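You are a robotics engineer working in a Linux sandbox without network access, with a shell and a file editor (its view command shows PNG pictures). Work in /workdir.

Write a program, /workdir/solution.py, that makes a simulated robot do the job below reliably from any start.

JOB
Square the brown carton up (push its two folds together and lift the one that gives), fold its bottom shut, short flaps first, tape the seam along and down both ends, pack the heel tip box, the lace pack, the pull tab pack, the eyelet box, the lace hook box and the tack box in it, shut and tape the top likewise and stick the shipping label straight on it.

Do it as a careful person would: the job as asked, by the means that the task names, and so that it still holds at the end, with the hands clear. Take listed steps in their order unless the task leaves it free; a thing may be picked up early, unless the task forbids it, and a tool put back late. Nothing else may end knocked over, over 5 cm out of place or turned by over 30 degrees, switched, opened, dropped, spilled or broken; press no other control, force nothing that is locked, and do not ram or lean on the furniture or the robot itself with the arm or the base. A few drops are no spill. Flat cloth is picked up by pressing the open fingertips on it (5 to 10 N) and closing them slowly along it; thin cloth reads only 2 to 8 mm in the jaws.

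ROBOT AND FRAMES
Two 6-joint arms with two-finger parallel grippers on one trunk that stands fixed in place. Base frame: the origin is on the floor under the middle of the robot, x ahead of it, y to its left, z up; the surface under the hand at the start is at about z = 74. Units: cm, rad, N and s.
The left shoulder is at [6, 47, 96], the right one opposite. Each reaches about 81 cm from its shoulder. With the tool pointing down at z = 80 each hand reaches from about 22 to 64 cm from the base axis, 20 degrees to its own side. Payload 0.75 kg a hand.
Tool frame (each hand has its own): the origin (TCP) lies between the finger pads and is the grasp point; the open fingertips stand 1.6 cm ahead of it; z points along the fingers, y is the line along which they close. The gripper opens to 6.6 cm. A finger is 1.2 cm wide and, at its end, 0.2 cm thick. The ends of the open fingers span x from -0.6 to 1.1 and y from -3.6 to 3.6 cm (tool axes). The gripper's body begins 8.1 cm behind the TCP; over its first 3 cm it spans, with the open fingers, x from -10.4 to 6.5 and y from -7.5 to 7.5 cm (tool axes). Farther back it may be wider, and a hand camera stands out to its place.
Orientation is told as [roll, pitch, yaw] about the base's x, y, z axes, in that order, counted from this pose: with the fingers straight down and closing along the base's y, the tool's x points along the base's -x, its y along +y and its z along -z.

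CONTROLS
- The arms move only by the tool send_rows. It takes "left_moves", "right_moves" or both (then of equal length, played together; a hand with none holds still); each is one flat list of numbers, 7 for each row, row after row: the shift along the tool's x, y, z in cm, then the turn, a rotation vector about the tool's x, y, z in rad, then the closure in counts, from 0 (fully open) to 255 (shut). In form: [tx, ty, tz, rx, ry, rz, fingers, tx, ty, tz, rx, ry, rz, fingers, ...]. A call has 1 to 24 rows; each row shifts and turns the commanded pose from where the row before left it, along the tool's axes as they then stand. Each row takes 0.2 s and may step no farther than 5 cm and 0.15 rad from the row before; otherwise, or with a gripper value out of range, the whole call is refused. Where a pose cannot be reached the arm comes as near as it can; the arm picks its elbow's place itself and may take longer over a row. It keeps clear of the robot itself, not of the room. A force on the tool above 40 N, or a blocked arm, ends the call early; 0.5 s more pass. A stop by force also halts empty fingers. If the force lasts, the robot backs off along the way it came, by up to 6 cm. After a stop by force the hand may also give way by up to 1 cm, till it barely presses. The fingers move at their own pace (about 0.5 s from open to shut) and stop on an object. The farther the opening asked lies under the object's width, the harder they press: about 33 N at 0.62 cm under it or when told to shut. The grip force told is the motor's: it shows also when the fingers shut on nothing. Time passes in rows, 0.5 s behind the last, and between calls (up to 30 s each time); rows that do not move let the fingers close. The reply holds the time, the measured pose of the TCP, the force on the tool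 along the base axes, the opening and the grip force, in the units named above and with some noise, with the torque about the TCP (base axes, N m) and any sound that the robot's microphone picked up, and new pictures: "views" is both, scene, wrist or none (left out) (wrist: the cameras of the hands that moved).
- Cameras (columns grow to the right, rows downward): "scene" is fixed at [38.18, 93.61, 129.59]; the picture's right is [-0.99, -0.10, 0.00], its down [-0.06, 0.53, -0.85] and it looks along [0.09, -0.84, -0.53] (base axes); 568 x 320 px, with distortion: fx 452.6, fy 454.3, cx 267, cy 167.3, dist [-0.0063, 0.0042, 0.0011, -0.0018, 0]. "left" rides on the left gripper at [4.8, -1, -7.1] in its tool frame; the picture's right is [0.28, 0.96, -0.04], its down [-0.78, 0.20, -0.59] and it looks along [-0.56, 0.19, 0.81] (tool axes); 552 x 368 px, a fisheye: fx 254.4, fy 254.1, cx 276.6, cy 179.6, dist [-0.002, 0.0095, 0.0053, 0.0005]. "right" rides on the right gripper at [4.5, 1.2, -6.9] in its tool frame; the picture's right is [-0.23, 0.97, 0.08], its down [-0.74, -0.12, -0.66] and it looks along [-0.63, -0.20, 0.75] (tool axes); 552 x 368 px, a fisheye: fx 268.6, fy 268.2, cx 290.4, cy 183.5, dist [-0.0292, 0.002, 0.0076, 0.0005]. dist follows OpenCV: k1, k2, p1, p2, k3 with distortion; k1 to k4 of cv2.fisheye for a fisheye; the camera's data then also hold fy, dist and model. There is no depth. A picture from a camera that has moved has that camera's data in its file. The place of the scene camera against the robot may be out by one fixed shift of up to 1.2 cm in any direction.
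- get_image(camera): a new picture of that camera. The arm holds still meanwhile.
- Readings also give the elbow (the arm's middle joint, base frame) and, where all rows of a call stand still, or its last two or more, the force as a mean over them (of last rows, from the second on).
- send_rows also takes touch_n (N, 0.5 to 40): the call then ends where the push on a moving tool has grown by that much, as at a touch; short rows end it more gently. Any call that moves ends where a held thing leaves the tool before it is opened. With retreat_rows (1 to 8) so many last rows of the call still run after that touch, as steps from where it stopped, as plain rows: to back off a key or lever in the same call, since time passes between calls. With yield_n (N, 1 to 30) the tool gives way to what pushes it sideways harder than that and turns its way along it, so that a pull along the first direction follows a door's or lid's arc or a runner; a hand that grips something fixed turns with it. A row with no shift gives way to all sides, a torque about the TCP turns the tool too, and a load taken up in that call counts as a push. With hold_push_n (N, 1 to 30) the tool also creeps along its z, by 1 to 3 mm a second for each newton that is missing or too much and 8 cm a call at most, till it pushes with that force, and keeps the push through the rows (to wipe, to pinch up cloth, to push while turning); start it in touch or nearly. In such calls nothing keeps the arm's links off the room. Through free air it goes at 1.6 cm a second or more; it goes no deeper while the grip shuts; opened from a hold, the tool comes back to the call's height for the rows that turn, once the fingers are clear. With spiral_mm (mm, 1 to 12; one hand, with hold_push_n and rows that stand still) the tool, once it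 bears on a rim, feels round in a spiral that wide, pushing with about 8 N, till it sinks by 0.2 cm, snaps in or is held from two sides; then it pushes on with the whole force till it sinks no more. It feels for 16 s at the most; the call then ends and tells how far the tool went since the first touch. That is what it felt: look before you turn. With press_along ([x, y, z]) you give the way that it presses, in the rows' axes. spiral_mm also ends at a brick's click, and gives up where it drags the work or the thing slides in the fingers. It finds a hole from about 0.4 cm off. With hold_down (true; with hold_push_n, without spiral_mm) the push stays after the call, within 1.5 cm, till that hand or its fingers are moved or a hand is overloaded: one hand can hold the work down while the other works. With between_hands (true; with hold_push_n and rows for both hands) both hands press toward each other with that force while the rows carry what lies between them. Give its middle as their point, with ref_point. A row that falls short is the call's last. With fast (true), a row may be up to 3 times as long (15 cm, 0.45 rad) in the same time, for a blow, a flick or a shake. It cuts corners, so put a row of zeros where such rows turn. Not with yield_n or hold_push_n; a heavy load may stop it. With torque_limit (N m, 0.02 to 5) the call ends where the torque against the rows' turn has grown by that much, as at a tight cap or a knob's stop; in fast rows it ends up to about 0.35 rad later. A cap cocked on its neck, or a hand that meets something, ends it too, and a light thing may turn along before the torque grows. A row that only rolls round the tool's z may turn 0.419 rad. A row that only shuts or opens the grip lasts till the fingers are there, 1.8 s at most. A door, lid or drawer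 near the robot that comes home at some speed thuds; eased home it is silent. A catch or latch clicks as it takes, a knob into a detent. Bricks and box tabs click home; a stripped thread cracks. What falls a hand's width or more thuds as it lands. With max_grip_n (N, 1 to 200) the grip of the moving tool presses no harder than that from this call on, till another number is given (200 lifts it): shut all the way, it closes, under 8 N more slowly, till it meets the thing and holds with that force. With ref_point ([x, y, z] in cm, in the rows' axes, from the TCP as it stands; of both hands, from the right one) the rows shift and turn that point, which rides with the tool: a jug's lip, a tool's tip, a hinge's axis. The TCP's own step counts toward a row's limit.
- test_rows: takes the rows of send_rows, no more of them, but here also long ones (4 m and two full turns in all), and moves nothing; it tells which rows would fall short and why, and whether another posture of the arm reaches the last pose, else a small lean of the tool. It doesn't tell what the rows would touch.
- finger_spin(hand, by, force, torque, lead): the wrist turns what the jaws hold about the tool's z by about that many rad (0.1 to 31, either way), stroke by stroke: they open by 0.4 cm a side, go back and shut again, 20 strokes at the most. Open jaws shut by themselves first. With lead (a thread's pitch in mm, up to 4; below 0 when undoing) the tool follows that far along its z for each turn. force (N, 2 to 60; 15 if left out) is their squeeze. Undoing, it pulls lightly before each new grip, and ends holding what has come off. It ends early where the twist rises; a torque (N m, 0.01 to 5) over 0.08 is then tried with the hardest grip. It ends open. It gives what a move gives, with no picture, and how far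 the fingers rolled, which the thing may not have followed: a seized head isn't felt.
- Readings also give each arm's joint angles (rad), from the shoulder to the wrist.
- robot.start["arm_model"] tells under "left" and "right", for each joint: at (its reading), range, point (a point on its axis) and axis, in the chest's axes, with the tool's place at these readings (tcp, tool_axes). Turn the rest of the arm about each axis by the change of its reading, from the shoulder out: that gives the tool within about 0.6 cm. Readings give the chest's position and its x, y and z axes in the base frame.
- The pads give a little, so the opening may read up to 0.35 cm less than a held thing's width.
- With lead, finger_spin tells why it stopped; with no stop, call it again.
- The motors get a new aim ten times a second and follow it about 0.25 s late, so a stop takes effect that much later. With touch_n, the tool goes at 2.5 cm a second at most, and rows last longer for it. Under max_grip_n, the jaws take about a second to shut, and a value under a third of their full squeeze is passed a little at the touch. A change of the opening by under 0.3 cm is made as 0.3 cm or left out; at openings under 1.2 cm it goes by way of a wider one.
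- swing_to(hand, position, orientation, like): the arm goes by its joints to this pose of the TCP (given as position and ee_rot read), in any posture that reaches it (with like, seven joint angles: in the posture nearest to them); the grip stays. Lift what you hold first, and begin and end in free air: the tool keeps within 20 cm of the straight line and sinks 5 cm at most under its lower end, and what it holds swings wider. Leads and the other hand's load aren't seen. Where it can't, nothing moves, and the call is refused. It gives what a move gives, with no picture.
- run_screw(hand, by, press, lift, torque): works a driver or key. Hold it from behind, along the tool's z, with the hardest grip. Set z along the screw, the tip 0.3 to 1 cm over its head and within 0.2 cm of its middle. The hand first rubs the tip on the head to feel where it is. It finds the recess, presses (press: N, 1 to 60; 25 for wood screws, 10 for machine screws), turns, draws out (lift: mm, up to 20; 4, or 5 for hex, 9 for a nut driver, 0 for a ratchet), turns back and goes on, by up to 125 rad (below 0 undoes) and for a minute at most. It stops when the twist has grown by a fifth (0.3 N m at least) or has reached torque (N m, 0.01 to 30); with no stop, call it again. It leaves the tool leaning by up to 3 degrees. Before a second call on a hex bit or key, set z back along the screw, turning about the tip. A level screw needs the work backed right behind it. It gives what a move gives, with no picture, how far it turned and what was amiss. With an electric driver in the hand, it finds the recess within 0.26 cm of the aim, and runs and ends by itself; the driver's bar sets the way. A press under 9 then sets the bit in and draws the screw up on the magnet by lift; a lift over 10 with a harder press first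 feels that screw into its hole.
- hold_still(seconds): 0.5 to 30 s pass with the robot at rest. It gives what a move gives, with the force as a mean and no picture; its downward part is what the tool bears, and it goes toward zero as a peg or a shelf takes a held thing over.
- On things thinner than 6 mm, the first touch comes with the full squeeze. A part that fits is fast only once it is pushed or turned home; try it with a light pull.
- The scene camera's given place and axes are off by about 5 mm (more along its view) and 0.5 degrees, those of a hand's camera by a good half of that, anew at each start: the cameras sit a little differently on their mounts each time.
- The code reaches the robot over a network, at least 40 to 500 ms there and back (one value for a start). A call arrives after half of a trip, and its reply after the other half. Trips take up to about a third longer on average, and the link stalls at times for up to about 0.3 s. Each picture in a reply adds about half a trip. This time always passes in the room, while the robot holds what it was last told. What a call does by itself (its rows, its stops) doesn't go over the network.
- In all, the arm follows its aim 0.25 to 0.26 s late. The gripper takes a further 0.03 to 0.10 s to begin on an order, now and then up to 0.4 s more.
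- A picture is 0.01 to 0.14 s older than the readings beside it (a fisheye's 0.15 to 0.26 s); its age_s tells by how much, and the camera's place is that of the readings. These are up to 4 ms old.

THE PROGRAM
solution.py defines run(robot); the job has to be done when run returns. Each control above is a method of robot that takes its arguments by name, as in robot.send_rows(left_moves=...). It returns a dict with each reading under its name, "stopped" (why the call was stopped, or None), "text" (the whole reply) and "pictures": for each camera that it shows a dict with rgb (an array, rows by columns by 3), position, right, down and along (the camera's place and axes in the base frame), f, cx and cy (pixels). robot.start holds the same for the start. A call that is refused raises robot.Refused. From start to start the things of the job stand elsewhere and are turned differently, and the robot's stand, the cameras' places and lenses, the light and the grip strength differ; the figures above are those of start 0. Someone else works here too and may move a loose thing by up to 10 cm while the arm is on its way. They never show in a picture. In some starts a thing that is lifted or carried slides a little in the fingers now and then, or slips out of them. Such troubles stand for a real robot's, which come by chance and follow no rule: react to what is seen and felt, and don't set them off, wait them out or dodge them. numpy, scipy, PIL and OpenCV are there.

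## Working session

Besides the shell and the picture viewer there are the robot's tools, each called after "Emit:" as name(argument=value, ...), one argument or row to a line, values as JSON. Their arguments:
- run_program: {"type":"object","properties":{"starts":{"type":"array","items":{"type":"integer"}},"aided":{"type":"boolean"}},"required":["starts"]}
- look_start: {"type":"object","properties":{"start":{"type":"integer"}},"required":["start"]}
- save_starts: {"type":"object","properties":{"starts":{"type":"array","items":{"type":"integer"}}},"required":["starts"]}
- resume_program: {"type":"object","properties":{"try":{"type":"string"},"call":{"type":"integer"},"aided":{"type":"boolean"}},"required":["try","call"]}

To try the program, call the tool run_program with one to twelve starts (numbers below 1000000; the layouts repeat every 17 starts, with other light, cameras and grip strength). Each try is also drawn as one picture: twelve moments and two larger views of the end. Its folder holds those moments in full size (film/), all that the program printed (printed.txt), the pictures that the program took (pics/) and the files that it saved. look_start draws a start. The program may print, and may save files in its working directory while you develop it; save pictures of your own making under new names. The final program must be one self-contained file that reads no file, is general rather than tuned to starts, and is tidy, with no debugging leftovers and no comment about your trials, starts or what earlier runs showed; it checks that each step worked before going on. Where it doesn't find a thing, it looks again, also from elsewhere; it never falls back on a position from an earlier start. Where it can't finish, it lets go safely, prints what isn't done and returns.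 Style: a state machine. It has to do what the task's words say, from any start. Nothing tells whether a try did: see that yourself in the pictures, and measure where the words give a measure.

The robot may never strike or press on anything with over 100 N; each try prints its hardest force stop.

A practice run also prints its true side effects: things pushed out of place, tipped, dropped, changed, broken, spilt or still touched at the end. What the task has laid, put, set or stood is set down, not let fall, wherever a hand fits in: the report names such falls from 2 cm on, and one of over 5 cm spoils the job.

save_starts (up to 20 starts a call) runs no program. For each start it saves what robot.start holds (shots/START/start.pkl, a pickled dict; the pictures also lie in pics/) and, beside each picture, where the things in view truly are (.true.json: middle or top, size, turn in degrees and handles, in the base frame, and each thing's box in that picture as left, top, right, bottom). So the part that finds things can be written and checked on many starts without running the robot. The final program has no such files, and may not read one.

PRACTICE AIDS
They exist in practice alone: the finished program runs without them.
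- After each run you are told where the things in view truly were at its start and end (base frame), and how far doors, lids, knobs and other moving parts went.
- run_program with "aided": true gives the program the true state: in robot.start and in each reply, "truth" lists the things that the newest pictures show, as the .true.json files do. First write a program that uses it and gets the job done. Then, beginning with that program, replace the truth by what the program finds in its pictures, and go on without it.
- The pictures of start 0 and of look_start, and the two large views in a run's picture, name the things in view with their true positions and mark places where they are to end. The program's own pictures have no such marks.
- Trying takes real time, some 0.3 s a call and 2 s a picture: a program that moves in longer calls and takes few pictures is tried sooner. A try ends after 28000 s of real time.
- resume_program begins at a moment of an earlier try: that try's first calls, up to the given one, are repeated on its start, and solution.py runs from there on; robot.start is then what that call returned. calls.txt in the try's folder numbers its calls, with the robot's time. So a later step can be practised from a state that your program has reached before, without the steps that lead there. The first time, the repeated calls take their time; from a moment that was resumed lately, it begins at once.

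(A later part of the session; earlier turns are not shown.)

View /workdir/tmp/m.png

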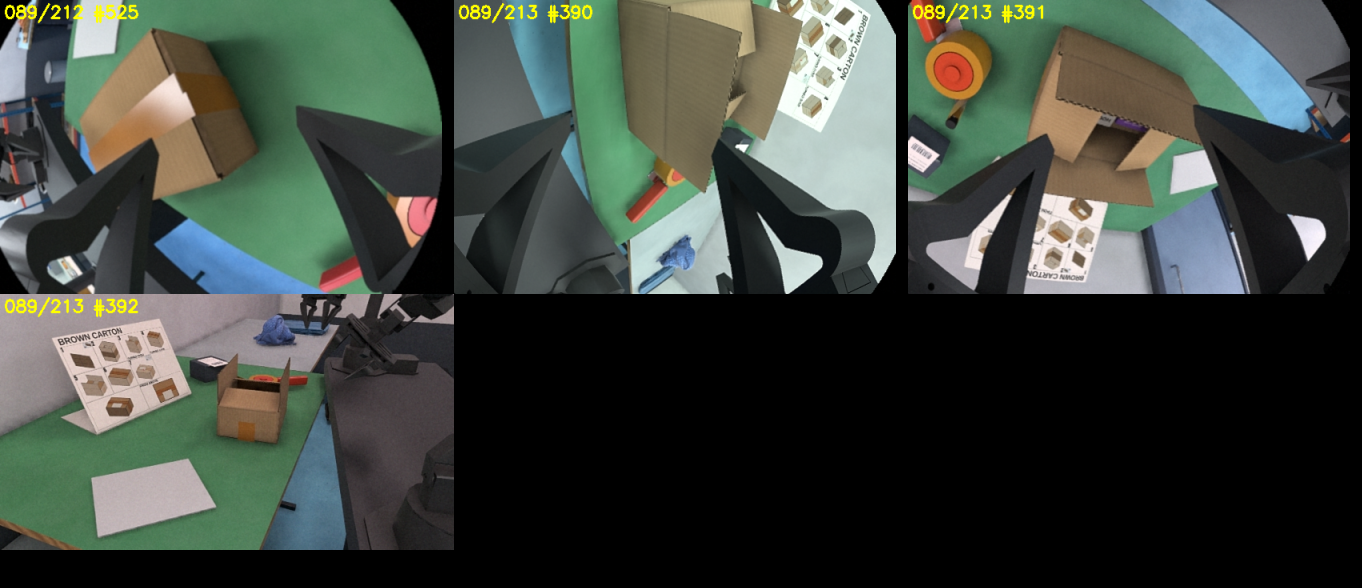

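```bash
cd /workdir && wc src/*.py && cat src/a_base.py src/b_model.py src/c_motion.py
```

```text
   233   1284   8764 src/a_base.py
   207   1401   9900 src/b_model.py
   183   1060   8714 src/c_motion.py
   118    785   6065 src/d_plan.py
   366   2671  20869 src/e_see.py
   232   1577  12918 src/f_work.py
   332   2379  19988 src/g_fold.py
   579   3576  31513 src/h_job.py
  2250  14733 118731 total
import itertools
import math
import re
import numpy as np
import cv2
from scipy.linalg import block_diag
from scipy.spatial.transform import Rotation

UP = np.array([0.0, 0.0, 1.0])
FINGERS_DOWN = np.diag([-1.0, 1.0, -1.0])
SIDES = ("left", "right")
rad = math.radians


def vec(*a):
    return np.array(a, float)


def unit(v):
    v = np.asarray(v, float)
    return v / (np.linalg.norm(v, axis=-1, keepdims=True) + 1e-12)


def norm(v):
    return float(np.linalg.norm(v))


def wrap(a, period=2 * math.pi):
    return (a + period / 2) % period - period / 2


def turn(v):
    return cv2.Rodrigues(np.asarray(v, float).reshape(3))[0]


def turn_of(R):
    return Rotation.from_matrix(R).as_rotvec()


def rx(a):
    c, s = math.cos(a), math.sin(a)
    return np.array([[1, 0, 0], [0, c, -s], [0, s, c]])


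def ry(a):
    c, s = math.cos(a), math.sin(a)
    return np.array([[c, 0, s], [0, 1, 0], [-s, 0, c]])


def rz(a):
    c, s = math.cos(a), math.sin(a)
    return np.array([[c, -s, 0], [s, c, 0], [0, 0, 1]])


def aim(heading, dip, spin=0.0):
    """Tool axes with the fingers toward a heading, dipped below level and spun about themselves (degrees)."""
    return rz(rad(heading)) @ ry(rad(90 + dip)) @ rz(rad(spin))


def axes(z, x=None, y=None):
    """Tool axes from the way the fingers point and a hint for x or y."""
    z = unit(z)
    if x is None:
        x = np.cross(y, z)
    x = unit(x - z * np.dot(x, z))
    return np.column_stack([x, np.cross(z, x), z])


class Pose:
    def __init__(self, p=(0, 0, 0), R=None):
        self.p = np.array(p, float)
        self.R = np.eye(3) if R is None else np.array(R, float)

    def __mul__(self, other):
        return Pose(self.p + self.R @ other.p, self.R @ other.R)

    def __call__(self, *points):
        points = points[0] if len(points) == 1 else points
        return np.asarray(points, float) @ self.R.T + self.p

    def inv(self):
        return Pose(-self.R.T @ self.p, self.R.T)

    def moved(self, shift):
        return Pose(self.p + shift, self.R)

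    def ahead(self, d):
        return self.moved(self.R[:, 2] * d)

    def toward(self, other, s):
        return Pose(self.p + s * (other.p - self.p), self.R @ turn(s * turn_of(self.R.T @ other.R)))

    def __repr__(self):
        return "%s z%s x%s" % (np.round(self.p, 2), np.round(self.R[:, 2], 3), np.round(self.R[:, 0], 3))


def yaw_of(pose):
    return math.atan2(pose.R[1, 0], pose.R[0, 0])


class Camera:
    """A picture with its lens and its place."""

    def __init__(self, data):
        self.rgb = np.ascontiguousarray(np.asarray(data["rgb"], np.uint8))
        self.h, self.w = self.rgb.shape[:2]
        u, _, vt = np.linalg.svd(np.column_stack([data["right"], data["down"], data["along"]]))
        self.pose = Pose(data["position"], u @ vt)
        self.f = vec(data["f"], data.get("fy", data["f"]))
        self.c = vec(data["cx"], data["cy"])
        self.k = np.r_[np.asarray(data.get("dist", ()), float), np.zeros(5)]
        self.fisheye = data.get("model") == "fisheye"

    def pixels_of(self, q):
        k = self.k
        if self.fisheye:
            r = np.hypot(q[..., 0], q[..., 1]) + 1e-9
            t = np.arctan2(r, q[..., 2])
            s = np.minimum(t, 1.4) ** 2
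            d = t * (1 + s * (k[0] + s * (k[1] + s * (k[2] + s * k[3]))))
            return q[..., :2] * (d / r)[..., None] * self.f + self.c
        z = np.maximum(q[..., 2], 1e-3)
        x, y = q[..., 0] / z, q[..., 1] / z
        s = np.minimum(x * x + y * y, 2.0)
        g = 1 + s * (k[0] + s * (k[1] + s * k[4]))
        u = x * g + 2 * k[2] * x * y + k[3] * (s + 2 * x * x)
        v = y * g + k[2] * (s + 2 * y * y) + 2 * k[3] * x * y
        return np.stack([u, v], -1) * self.f + self.c

    def project(self, points):
        return self.pixels_of((np.asarray(points, float) - self.pose.p) @ self.pose.R)

    def rays(self, pixels):
        m = (np.asarray(pixels, float) - self.c) / self.f
        k = self.k
        if self.fisheye:
            d = np.linalg.norm(m, axis=-1) + 1e-9
            t = d.copy()
            for _ in range(8):
                s = np.minimum(t, 1.4) ** 2
                t = d / (1 + s * (k[0] + s * (k[1] + s * (k[2] + s * k[3]))))
            q = np.concatenate([m * (np.sin(t) / d)[..., None], np.cos(t)[..., None]], -1)
        else:
            q = np.concatenate([m, np.ones_like(m[..., :1])], -1)
            for _ in range(5):
                q[..., :2] += m - (self.pixels_of(q) - self.c) / self.f
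        return unit(q) @ self.pose.R.T

    def on_level(self, pixels, z):
        d = self.rays(pixels)
        return self.pose.p + d * ((z - self.pose.p[2]) / np.minimum(d[..., 2:], -1e-3))


def spins(angles, axis):
    """Turns about the y (1) or z (2) axis, one for each angle."""
    c, s = np.cos(angles), np.sin(angles)
    i, j = (axis + 1) % 3, (axis + 2) % 3
    R = np.zeros(np.shape(angles) + (3, 3))
    R[..., axis, axis], R[..., i, i], R[..., j, j], R[..., i, j], R[..., j, i] = 1, c, c, -s, s
    return R


class Linkage:
    """Joint angles of one arm for tool poses, and the other way round."""
    UPPER, FORE, HAND, CRANK = 30.58, 30.0, 19.97, 0.196
    LOW = vec(-3.054, -1.815, 0.035, -3.054, -1.833, -3.054)
    HIGH = vec(3.054, 1.222, 3.107, 3.054, 2.199, 3.054)

    def __init__(self, side, shoulder):
        self.sign = 1.0 if side == "right" else -1.0
        self.shoulder = np.array(shoulder, float)

    def span(self, q):
        """How far the wrist is from the shoulder."""
        return (self.UPPER + self.FORE) * np.cos((q[..., 2] - self.CRANK) / 2)

    def solve(self, p, R):
        """Both postures (wrist bent one way or the other) for each of the poses."""
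        w = p - self.HAND * R[..., 2] - self.shoulder
        d = np.clip(np.linalg.norm(w, axis=-1), 1, self.UPPER + self.FORE - 1e-6)
        az = np.arctan2(w[..., 1], w[..., 0])
        line = np.arctan2(np.hypot(w[..., 0], w[..., 1]), w[..., 2])
        upper = line - np.arccos((self.UPPER ** 2 + d * d - self.FORE ** 2) / (2 * self.UPPER * d))
        fore = line + np.arccos((self.FORE ** 2 + d * d - self.UPPER ** 2) / (2 * self.FORE * d))
        m = np.swapaxes(spins(az, 2) @ spins(fore, 1), -1, -2) @ R
        bend = np.arccos(np.clip(m[..., 2, 2], -1, 1))
        roll, spin = np.arctan2(m[..., 1, 2], m[..., 0, 2]), np.arctan2(m[..., 2, 1], -m[..., 2, 0])
        s, lift = self.sign, upper - self.CRANK
        return np.array([np.stack([s * az, lift, fore - lift, s * wrap(roll + flip), way * bend, s * wrap(spin + flip)], -1)
                         for way, flip in ((1, 0), (-1, math.pi))])

    def sweep(self, q):
        """Elbow, wrist and tool axes for each of the postures."""
        s = self.sign
        a = spins(s * q[..., 0], 2)
        elbow = self.shoulder + (a @ spins(q[..., 1] + self.CRANK, 1))[..., 2] * self.UPPER
        f = a @ spins(q[..., 1] + q[..., 2], 1)
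        return elbow, elbow + f[..., 2] * self.FORE, f @ spins(s * q[..., 3], 2) @ spins(q[..., 4], 1) @ spins(s * q[..., 5], 2)

    def postures(self, pose):
        return self.solve(pose.p, pose.R)

    def frames(self, q):
        elbow, wrist, R = self.sweep(q)
        return elbow, wrist, Pose(wrist + R[:, 2] * self.HAND, R)

    def nearest(self, pose, q):
        """The posture for this pose that follows on from q."""
        return min(q + wrap(self.postures(pose) - q), key=lambda c: np.abs(c - q).sum())

    def slack(self, q):
        """How far the nearest joint is from its stop; the stretched elbow counts as one."""
        return np.minimum(np.minimum(q - self.LOW, self.HIGH - q).min(-1), (q[..., 2] - self.CRANK - 0.25) / 2)

    def weight(self, q, carried=(0, (0, 0, 0))):
        """Torque of the arm's own weight, and of a mass at a place in the hand, about each joint, N m."""
        s = self.sign
        elbow, wrist, tool = self.frames(q)
        a = rz(s * q[0])
        f = a @ ry(q[1] + q[2])
        axis = np.array([s * UP, a[:, 1], a[:, 1], s * f[:, 2], (f @ rz(s * q[3]))[:, 1], s * tool.R[:, 2]])
        pivot = np.array([self.shoulder, self.shoulder, elbow, wrist, wrist, wrist])
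        torque = np.zeros(6)
        for last, mass, p in ((1, 0.8, self.shoulder + (elbow - self.shoulder) * 0.68), (2, 0.5, elbow + (wrist - elbow) * 0.35),
                              (3, 0.41, elbow + (wrist - elbow) * 0.84), (4, 0.115, tool(0, 0, -15.3)), (5, 0.59, tool(-2.4, 0, -9.5)),
                              (5, carried[0], tool(carried[1]))):
            arm = p - pivot[:last + 1]
            torque[:last + 1] += 0.0981 * mass * (axis[:last + 1, 1] * arm[:, 0] - axis[:last + 1, 0] * arm[:, 1])
        return torque


def joints_read(reply, side):
    return np.delete(np.array(reply[side + "_joint angles"], float), 2)


class Boxes:
    """A thing made of boxes, each given as (pose, half sizes)."""
    CORNERS = np.array([[x, y, z] for x in (-1, 1) for y in (-1, 1) for z in (-1, 1)], float)

    def __init__(self, parts):
        self.parts = list(parts)
        self.p = np.array([a.p for a, _ in self.parts])
        self.R = np.array([a.R for a, _ in self.parts])
        self.half = np.array([h for _, h in self.parts], float)

    def place(self, index, local):
        return self.p[index] + np.einsum("nij,nj->ni", self.R[index], local)

    def corners(self):
        return self.p[:, None] + np.einsum("bij,bcj->bci", self.R, self.CORNERS * self.half[:, None])

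    def depths(self, origin, rays):
        """How far each ray goes before it meets each box."""
        o = np.einsum("bij,bi->bj", self.R, origin - self.p)[:, None]
        d = rays @ self.R
        d[np.abs(d) < 1e-9] = 1e-9
        mid, wide = -o / d, self.half[:, None] / np.abs(d)
        near, far = (mid - wide).max(2), (mid + wide).min(2)
        return np.where((near < far) & (far > 0), near, np.inf)

    def distance(self, points):
        """How far each point is from the nearest box (negative inside)."""
        flat = np.ascontiguousarray(points.reshape(-1, 3).T, np.float32)
        best = np.full(flat.shape[1], 99, np.float32)
        for p, R, half in zip(self.p, self.R, self.half):
            d = np.abs(np.float32(R.T) @ flat - np.float32(R.T @ p)[:, None]) - np.float32(half)[:, None]
            best = np.minimum(best, np.sqrt((np.maximum(d, 0) ** 2).sum(0)) + np.minimum(d.max(0), 0))
        return best.reshape(points.shape[:-1])

    def contour(self, cam, spacing):
        """Points of the visible contour edges: box, place in it, pixel, outward normal, depth of what lies behind."""
        eye = np.einsum("bij,bi->bj", self.R, cam.pose.p - self.p)
        rows = []
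        for b, (e, h) in enumerate(zip(eye, self.half)):
            for k, i, j in ((0, 1, 2), (1, 2, 0), (2, 0, 1)):
                n = int(2 * h[k] / spacing)
                for si, sj in ((-1, -1), (-1, 1), (1, -1), (1, 1)):
                    if n and (si * e[i] > h[i]) != (sj * e[j] > h[j]):
                        row = np.zeros((n, 10))
                        row[:, i], row[:, j] = si * h[i], sj * h[j]
                        row[:, k] = ((np.arange(n) + 0.5) * 2 / n - 1) * h[k]
                        row[:, 3 + k], row[:, 6 + i], row[:, 6 + j], row[:, 9] = 0.02, si * 0.02, sj * 0.02, b
                        rows.append(row)
        rows = np.vstack(rows)
        index, local = rows[:, 9].astype(int), rows[:, :3]
        points = self.place(index, local)
        uv = cam.project(points)
        normal = unit(cam.project(self.place(index, local + rows[:, 3:6])) - uv)[:, ::-1] * (1, -1)
        normal *= np.sign(((cam.project(self.place(index, local + rows[:, 6:9])) - uv) * normal).sum(1))[:, None]
        away = np.linalg.norm(points - cam.pose.p, axis=1)
        seen = self.depths(cam.pose.p, unit(points - cam.pose.p)).min(0) > away - 0.05
        seen &= (uv > 3).all(1) & (uv < (cam.w - 4, cam.h - 4)).all(1) & ((points - cam.pose.p) @ cam.pose.R[:, 2] > 0.3 * away)
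        index, local, uv, normal = index[seen], local[seen], uv[seen], normal[seen]
        behind = self.depths(cam.pose.p, cam.rays(uv + 0.3 * normal)).min(0)
        behind = np.minimum(behind, self.depths(cam.pose.p, cam.rays(uv + 4 * normal)).min(0))
        return index, local, uv, normal, behind - away[seen]


CARD, LONG, SHORT, FLAP = 0.38, 24.0, 17.0, 8.6
RIM = (5.06, 4.68, 5.06, 4.68)
FRONT, RIGHT, BACK, LEFT = range(4)
BOTTOM, TOP = -1, 1
INSET = (0.38, 0.36)
FLAT, SQUARE = rad(2), rad(90)


def wall_frames(pose, corner=SQUARE):
    """Frames in the middle of the front, right, back and left wall: x along it, y outward, z to the top."""
    a, b = vec(-LONG / 2, SHORT / 2, 0), vec(LONG / 2, SHORT / 2, 0)
    side = SHORT * vec(math.cos(corner), -math.sin(corner), 0)
    ring = [a, b, b + side, a + side, a]
    frames = []
    for p, q in zip(ring, ring[1:]):
        R = axes(UP, x=q - p)
        frames.append(pose * Pose((p + q) / 2 + R[:, 1] * CARD / 2, R))
    return frames


def flap_frame(wall, k, end, fold):
    """Frame on a flap's crease: x along it, y out of its outer face, z to its free edge."""
    return wall * Pose((0, 0, end * RIM[k]), (np.eye(3) if end == TOP else ry(math.pi)) @ rx(fold))


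def carton_boxes(pose, corner=SQUARE, bottom=(0, 0, 0, 0), top=(0, 0, 0, 0)):
    """The four walls, the four bottom flaps and the four top flaps."""
    walls = wall_frames(pose, corner)
    wide = (LONG / 2, SHORT / 2) * 2
    parts = [(walls[k], (wide[k], CARD / 2, RIM[k])) for k in range(4)]
    for end, folds in ((BOTTOM, bottom), (TOP, top)):
        parts += [(flap_frame(walls[k], k, end, folds[k]).ahead(FLAP / 2), (wide[k] - INSET[k % 2], CARD / 2, FLAP / 2))
                  for k in range(4)]
    return Boxes(parts)


def lying(x, y, yaw, table):
    """Pose of the carton when it lies on its front wall; yaw tells the way to its right wall."""
    return Pose((x, y, table + CARD + SHORT / 2), rz(yaw) @ rx(-math.pi / 2))


class Carton:
    """Where the carton is and how its creases stand."""

    def __init__(self, pose, corner, folds=np.zeros(8)):
        self.pose, self.corner, self.folds = pose, corner, np.array(folds, float)

    def flaps(self, end):
        return self.folds[:4] if end == BOTTOM else self.folds[4:]

    def boxes(self):
        return carton_boxes(self.pose, self.corner, self.flaps(BOTTOM), self.flaps(TOP))

    def middle(self):
        return self.pose(SHORT / 2 * math.cos(self.corner), SHORT / 2 * (1 - math.sin(self.corner)), 0)

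    def at(self, x, y, yaw):
        """The same carton with its middle elsewhere; yaw tells the way to its right wall."""
        middle = self.middle()
        return Carton(Pose((x, y, middle[2]), rz(yaw - yaw_of(self.pose))) * self.pose.moved(-middle), self.corner, self.folds)

    def site(self):
        return vec(*self.middle()[:2], yaw_of(self.pose))

    def toward(self, other, s):
        change = other.site() - self.site()
        change[2] = wrap(change[2])
        return Carton(self.pose, self.corner + s * (other.corner - self.corner), self.folds).at(*self.site() + s * change)

    def is_flat(self):
        return self.corner < rad(5)

    def stands(self):
        return abs(self.pose.R[2, 2]) > 0.7

    def upper_folds(self):
        return self.flaps(self.upper_end())

    def upper_parts(self):
        return list(range(4, 8) if self.upper_end() == BOTTOM else range(8, 12))

    def crease(self, k, fold=0.0):
        return flap_frame(wall_frames(self.pose, self.corner)[k], k, self.upper_end(), fold)

    def upper_end(self):
        return TOP if self.pose.R[2, 2] > 0.7 else BOTTOM

    def lid(self):
        """Frame on the outer face of the upper end when shut: x along the seam toward the robot, y to the right arm."""
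        along = self.pose.R[:, 0] * np.sign(self.pose.R[:, 0] @ (-1, 0.4, 0))
        return Pose(self.middle() + UP * (RIM[FRONT] + CARD / 2), axes(UP, x=along))

    def short_toward(self, arm):
        """The short wall on an arm's side."""
        return RIGHT if self.pose.R[1, 0] * arm.link.sign < 0 else LEFT

    def facing(self, x, y):
        """The wall that faces this way in the lid's frame."""
        return int(np.argmax([wall.R[:, 1] @ self.lid().R @ (x, y, 0) for wall in wall_frames(self.pose, self.corner)]))


def standing(table, end):
    """Pose of the carton with one end up: the bottom, over its open top, or the top, over its shut bottom."""
    return Pose(UP * (table + RIM[FRONT] + CARD / 2)) if end == TOP else Pose(UP * (table + RIM[FRONT] + FLAP), rx(math.pi))


BOARD, LABEL, FEEDER = vec(10.5, 12.3, 0.3), vec(5.8, 3.87, 0.02), vec(5.5, 5.0, 3.75)
LEAFLET = [(Pose(R=ry(rad(30))).ahead(15.5), (0.1, 21.2, 15.5))]
ROLLER, HUB = 1.2, 3.78
ROLL_AXLE, HANDLE = vec(-10.5, 6.05, 0), vec(-23.3, 3.3, 0)
GUN_RED = [(Pose((-22.95, 3.3, 0)), (6.42, 1.0, 1.45))]
GUN_RED += [(Pose(ROLL_AXLE + UP * 2.55, rz(a)), (HUB, 0.268 * HUB, 0.05)) for a in np.arange(6) * math.pi / 6]
GUN_BALLS = np.array([(0, 0, w, 1.25) for w in (-1.6, 0, 1.6)] + [(-1.7, 1.7, w, 1.2) for w in (-1.6, 0, 1.6)] + [(-4.6, 2.7, 0, 2.8)]
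                     + [(*(ROLL_AXLE + rz(a)[:, 0] * 2.8), 2.9) for a in np.arange(6) * math.pi / 3]
                     + [(*(HANDLE + (u, 0, 0)), 1.8) for u in (-4.8, -2.4, 0, 2.4, 4.8)])


def gun_parts(pose):
    """The tape gun. Its frame sits in the roller: x toward the nose, y to the blade's side, z along the axle."""
    parts = [(Pose(HANDLE), (6.2, 1.1, 1.7)), (Pose((-3.3, 2.6, 0), rz(-0.7)), (5.4, 1.6, 2.7))]
    parts += [(Pose(ROLL_AXLE, rz(a)), (4.9, 2.2, 2.9)) for a in np.arange(4) * math.pi / 4]
    return [(pose * p, half) for p, half in parts]


FINGER_BALLS = np.array([(0.0, 0.15, 1.25, 0.35), (0.5, 0.15, 1.25, 0.35), (0.25, 0.45, 0.3, 0.8), (-0.5, 0.75, -1.1, 0.8),
                         (0.8, 0.75, -1.1, 0.8), (-0.8, 1.1, -2.6, 1.05), (1.0, 1.1, -2.6, 1.05), (-1.4, 1.4, -4.5, 1.2),
                         (1.3, 1.4, -4.5, 1.2), (-2.2, 1.7, -6.8, 1.35), (1.2, 1.7, -6.8, 1.35)])
FINGER_ENDS = 14


def hand_balls(side, width):
    """Balls (x, y, z, radius) that fill a gripper, the fingertips first."""
    eye = 1.3 if side == "right" else -1.3
    balls = [(x, s * (y + width / 2), z, r) for x, y, z, r in FINGER_BALLS for s in (-1, 1)]
    balls += [(x, y, -9.4, 1.75) for x in (-1.1, 0.4) for y in np.linspace(-5.9, 5.9, 6)]
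    return np.array(balls + [(5.2, eye, -8.4, 1.45), (3.2, eye, -8.8, 0.9), (-8.6, 0, -11.7, 3.1), (-5, 0, -12.3, 1.7),
                             (-1.3, 0, -12.3, 3.1)])


def sample(image, pixels):
    pixels = np.asarray(pixels, np.float32)
    return cv2.remap(image, pixels[..., 0], pixels[..., 1], cv2.INTER_LINEAR, borderMode=cv2.BORDER_REPLICATE)


TIP = 1.6
OPEN, SHUT = 0, 255


def tips(point, R, x=0.0, y=0.0):
    """Tool pose that puts the fingertips, or a spot beside them, at this point."""
    return Pose(np.asarray(point, float) - R @ (x, y, TIP), R)


def gap(width):
    """Closure that gives this opening."""
    return float(np.clip(255 * (1 - width / 6.6), 0, 255))


class Setback(Exception):
    """A step did not go as it should."""


class Arm:
    """One arm: where it truly is, where it is meant to be, and what it has been told."""
    FRICTION = vec(2.7, 10.0, 4.5, 3.2, 5.0, 3.8) / 1000
    BINDING = vec(0, 1.5, 0.7, 0, 0, 0) / 1000
    SAG = vec(0, 3.25, 1.7, 13, 8, 8) / 1000
    LINK_RADII = (4.2, 4.0, 3.5, 3.5, 3.0, 3.0, 4.5, 4.5, 3.5, 3.5)

    def __init__(self, side, start):
        self.side = side
        self.link = Linkage(side, np.add(start["chest position"], start["arm_model"][side]["point"][1]))
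        self.offsets = np.zeros(6)
        self.grip = OPEN
        self.carry()
        self.read(start)
        self.rebase()

    def carry(self, balls=np.zeros((0, 4)), mass=(0, (0, 0, 0)), up=None):
        """Note what the hand holds: its shape, its mass and middle, and the side of it that has to stay up."""
        self.load, self.mass, self.load_up = balls, mass, up

    def read(self, reply):
        self.reading = joints_read(reply, self.side)
        self.force = np.array(reply[self.side + "_contact_force"], float)
        self.torque = np.array(reply[self.side + "_ft_torque"], float)
        self.width = reply[self.side + "_width"]

    @property
    def q(self):
        return self.reading + self.offsets

    @property
    def pose(self):
        return self.link.frames(self.q)[2]

    @property
    def goal(self):
        return self.link.frames(self.goal_q)[2]

    def rebase(self):
        self.goal_q = self.q
        self.drift, self.trim = np.zeros(6), np.zeros(6)
        self.told = self.order(self.q, self.drift)

    def lead(self, q, drift):
        """How far the soft joints have to be asked beyond q to come to rest there."""
        weight = self.link.weight(q, self.mass)
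        return (self.FRICTION + self.BINDING * np.abs(weight)) * drift - self.SAG * weight

    def order(self, q, drift):
        return self.link.frames(q - self.offsets + self.lead(q, drift) + self.trim)[2]

    def balls(self, q, width=None, loaded=True):
        """Middles and radii of the balls of hand, load and links, for each of the postures."""
        elbow, wrist, R = self.link.sweep(np.asarray(q))
        own = np.vstack([hand_balls(self.side, self.width if width is None else width), self.load[:None if loaded else 0], (-0.7, 0, -16, 3.8)])
        hand = wrist[..., None, :] + (own[:, :3] + (0, 0, Linkage.HAND)) @ np.swapaxes(R, -1, -2)
        links = [wrist + (elbow - wrist) * s for s in np.linspace(0, 1, 7)]
        links += [elbow + (self.link.shoulder - elbow) * s for s in (0.2, 0.4, 0.6)]
        return np.concatenate([hand, np.stack(links, -2)], -2), np.r_[own[:, 3], self.LINK_RADII]

    def leg(self, q0, target, n):
        """Joint angles of n steps to a pose (in a straight line) or to a posture."""
        if isinstance(target, Pose):
            start, steps = self.link.frames(q0)[2], [q0]
            for i in range(n):
                steps.append(self.link.nearest(start.toward(target, (i + 1) / n), steps[-1]))
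            return steps[1:]
        return [q0 + (target - q0) * (i + 1) / n for i in range(n)]

    def leg_rows(self, q0, target, pace):
        steps = [q0] + self.leg(q0, target, 8)
        poses = [self.link.frames(q)[2] for q in steps]
        length = sum(norm(b.p - a.p) for a, b in zip(poses, poses[1:]))
        angle = sum(norm(turn_of(a.R.T @ b.R)) for a, b in zip(poses, poses[1:]))
        joints = np.abs(np.diff(steps, axis=0)).sum(0).max()
        return max(1, math.ceil(max(length / pace, angle / min(0.125, 0.05 + 0.04 * pace), joints / 0.25) - 1e-3))


class Body:
    """Both arms and the calls that move them."""
    OUT_OF_REACH = "a pose is out of reach"

    def __init__(self, robot):
        self.robot = robot
        self.arms = {side: Arm(side, robot.start) for side in SIDES}
        self.left, self.right = self.arms["left"], self.arms["right"]
        self.reply, self.heard, self.halt = robot.start, "", None

    def take(self, reply):
        self.reply = reply
        for arm in self.arms.values():
            arm.read(reply)

    def move(self, ways, pace=2.0, **options):
        """Play a list of stages for each arm: a pose, a posture or None (stay), alone or paired with a closure."""
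        tracks = {arm: [(arm.goal_q, arm.drift, arm.grip, arm.told)] for arm in ways}
        for i in range(max(map(len, ways.values()))):
            stages = {}
            for arm, way in ways.items():
                q, _, grip, _ = tracks[arm][-1]
                stage = way[i] if i < len(way) else None
                target, grip = stage if isinstance(stage, tuple) else (stage, grip)
                stages[arm] = q, q if target is None else target, grip
            n = max(arm.leg_rows(q, target, pace) for arm, (q, target, _) in stages.items())
            for arm, (q0, target, grip) in stages.items():
                for q in arm.leg(q0, target, n):
                    before, drift = tracks[arm][-1][:2]
                    drift = np.clip(drift + (q - before) / 0.003, -1, 1)
                    tracks[arm].append((q, drift, grip, arm.order(q, drift)))
        return self.play(tracks, options, 2 * (pace <= 2 or any(arm.link.span(row[0]) > 54 for arm in ways for row in tracks[arm])))

    def play(self, tracks, options, again):
        """Send the tracks as rows. The joints' friction can trip the force limit, so after such a stop they may be taken up again."""
        rows = []
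        for i in range(1, len(next(iter(tracks.values())))):
            steps = [track[i - 1][3].inv() * track[i][3] for track in tracks.values()]
            n = 1 + int(max(max(norm(s.p) / 4.9, norm(turn_of(s.R)) / 0.148) for s in steps))
            rows += [{arm: track[i][:3] + (track[i - 1][3].toward(track[i][3], (j + 1) / n),) for arm, track in tracks.items()}
                     for j in range(n)]
        size = math.ceil(len(rows) / math.ceil(len(rows) / 24))
        for first in range(0, len(rows), size):
            moves = {arm.side + "_moves": [] for arm in tracks}
            for row in rows[first:first + size]:
                for arm, state in row.items():
                    step = arm.told.inv() * state[3]
                    arm.goal_q, arm.drift, arm.grip, arm.told = state
                    moves[arm.side + "_moves"] += [float(v) for v in (*step.p, *turn_of(step.R), arm.grip)]
            self.take(self.robot.send_rows(**moves, **options))
            self.heard += self.reply["text"] + "\n"
            self.halt = self.reply["stopped"] or ("out of reach" in self.reply["text"] and self.OUT_OF_REACH)
            if self.halt:
                row = re.search(r"stopped in row (\d+)", self.reply["text"])
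                for arm in tracks:
                    self.anchor(arm)
                if not (again and row and "force" in self.halt):
                    return False
                rest = rows[first + max(int(row[1]) - 2, 0):]
                return self.play({arm: [(None, None, None, arm.told)] + [row[arm] for row in rest] for arm in tracks}, options, again - 1)
        return True

    def anchor(self, arm):
        """Rows are relative: tell the arm its own pose once, so that the commanded pose is known."""
        arm.rebase()
        angles = Rotation.from_matrix(arm.told.R @ FINGERS_DOWN).as_euler("xyz")
        try:
            self.take(self.robot.swing_to(hand=arm.side, position=arm.told.p.tolist(), orientation=angles.tolist(),
                                          like=self.reply[arm.side + "_joint angles"]))
        except self.robot.Refused as e:
            print("   anchor refused", e)

    def settle(self, *arms, within=0.15):
        """Correct what is left between the goal and the true pose."""
        for _ in range(3):
            off = [arm for arm in arms if norm(arm.goal.p - arm.pose.p) > within]
            if not off:
                return
            for arm in off:
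                error = arm.goal_q - arm.q
                told = arm.link.nearest(arm.told, arm.reading) + arm.offsets
                back = (error * arm.drift < 0) & (np.abs(error) > 0.002)
                arm.drift = np.where(back, np.sign(error), arm.drift)
                arm.trim = np.where(back, arm.trim, told + error * (np.abs(error) > 0.001) - arm.goal_q - arm.lead(arm.goal_q, arm.drift))
            self.move({arm: [None] for arm in off})
```

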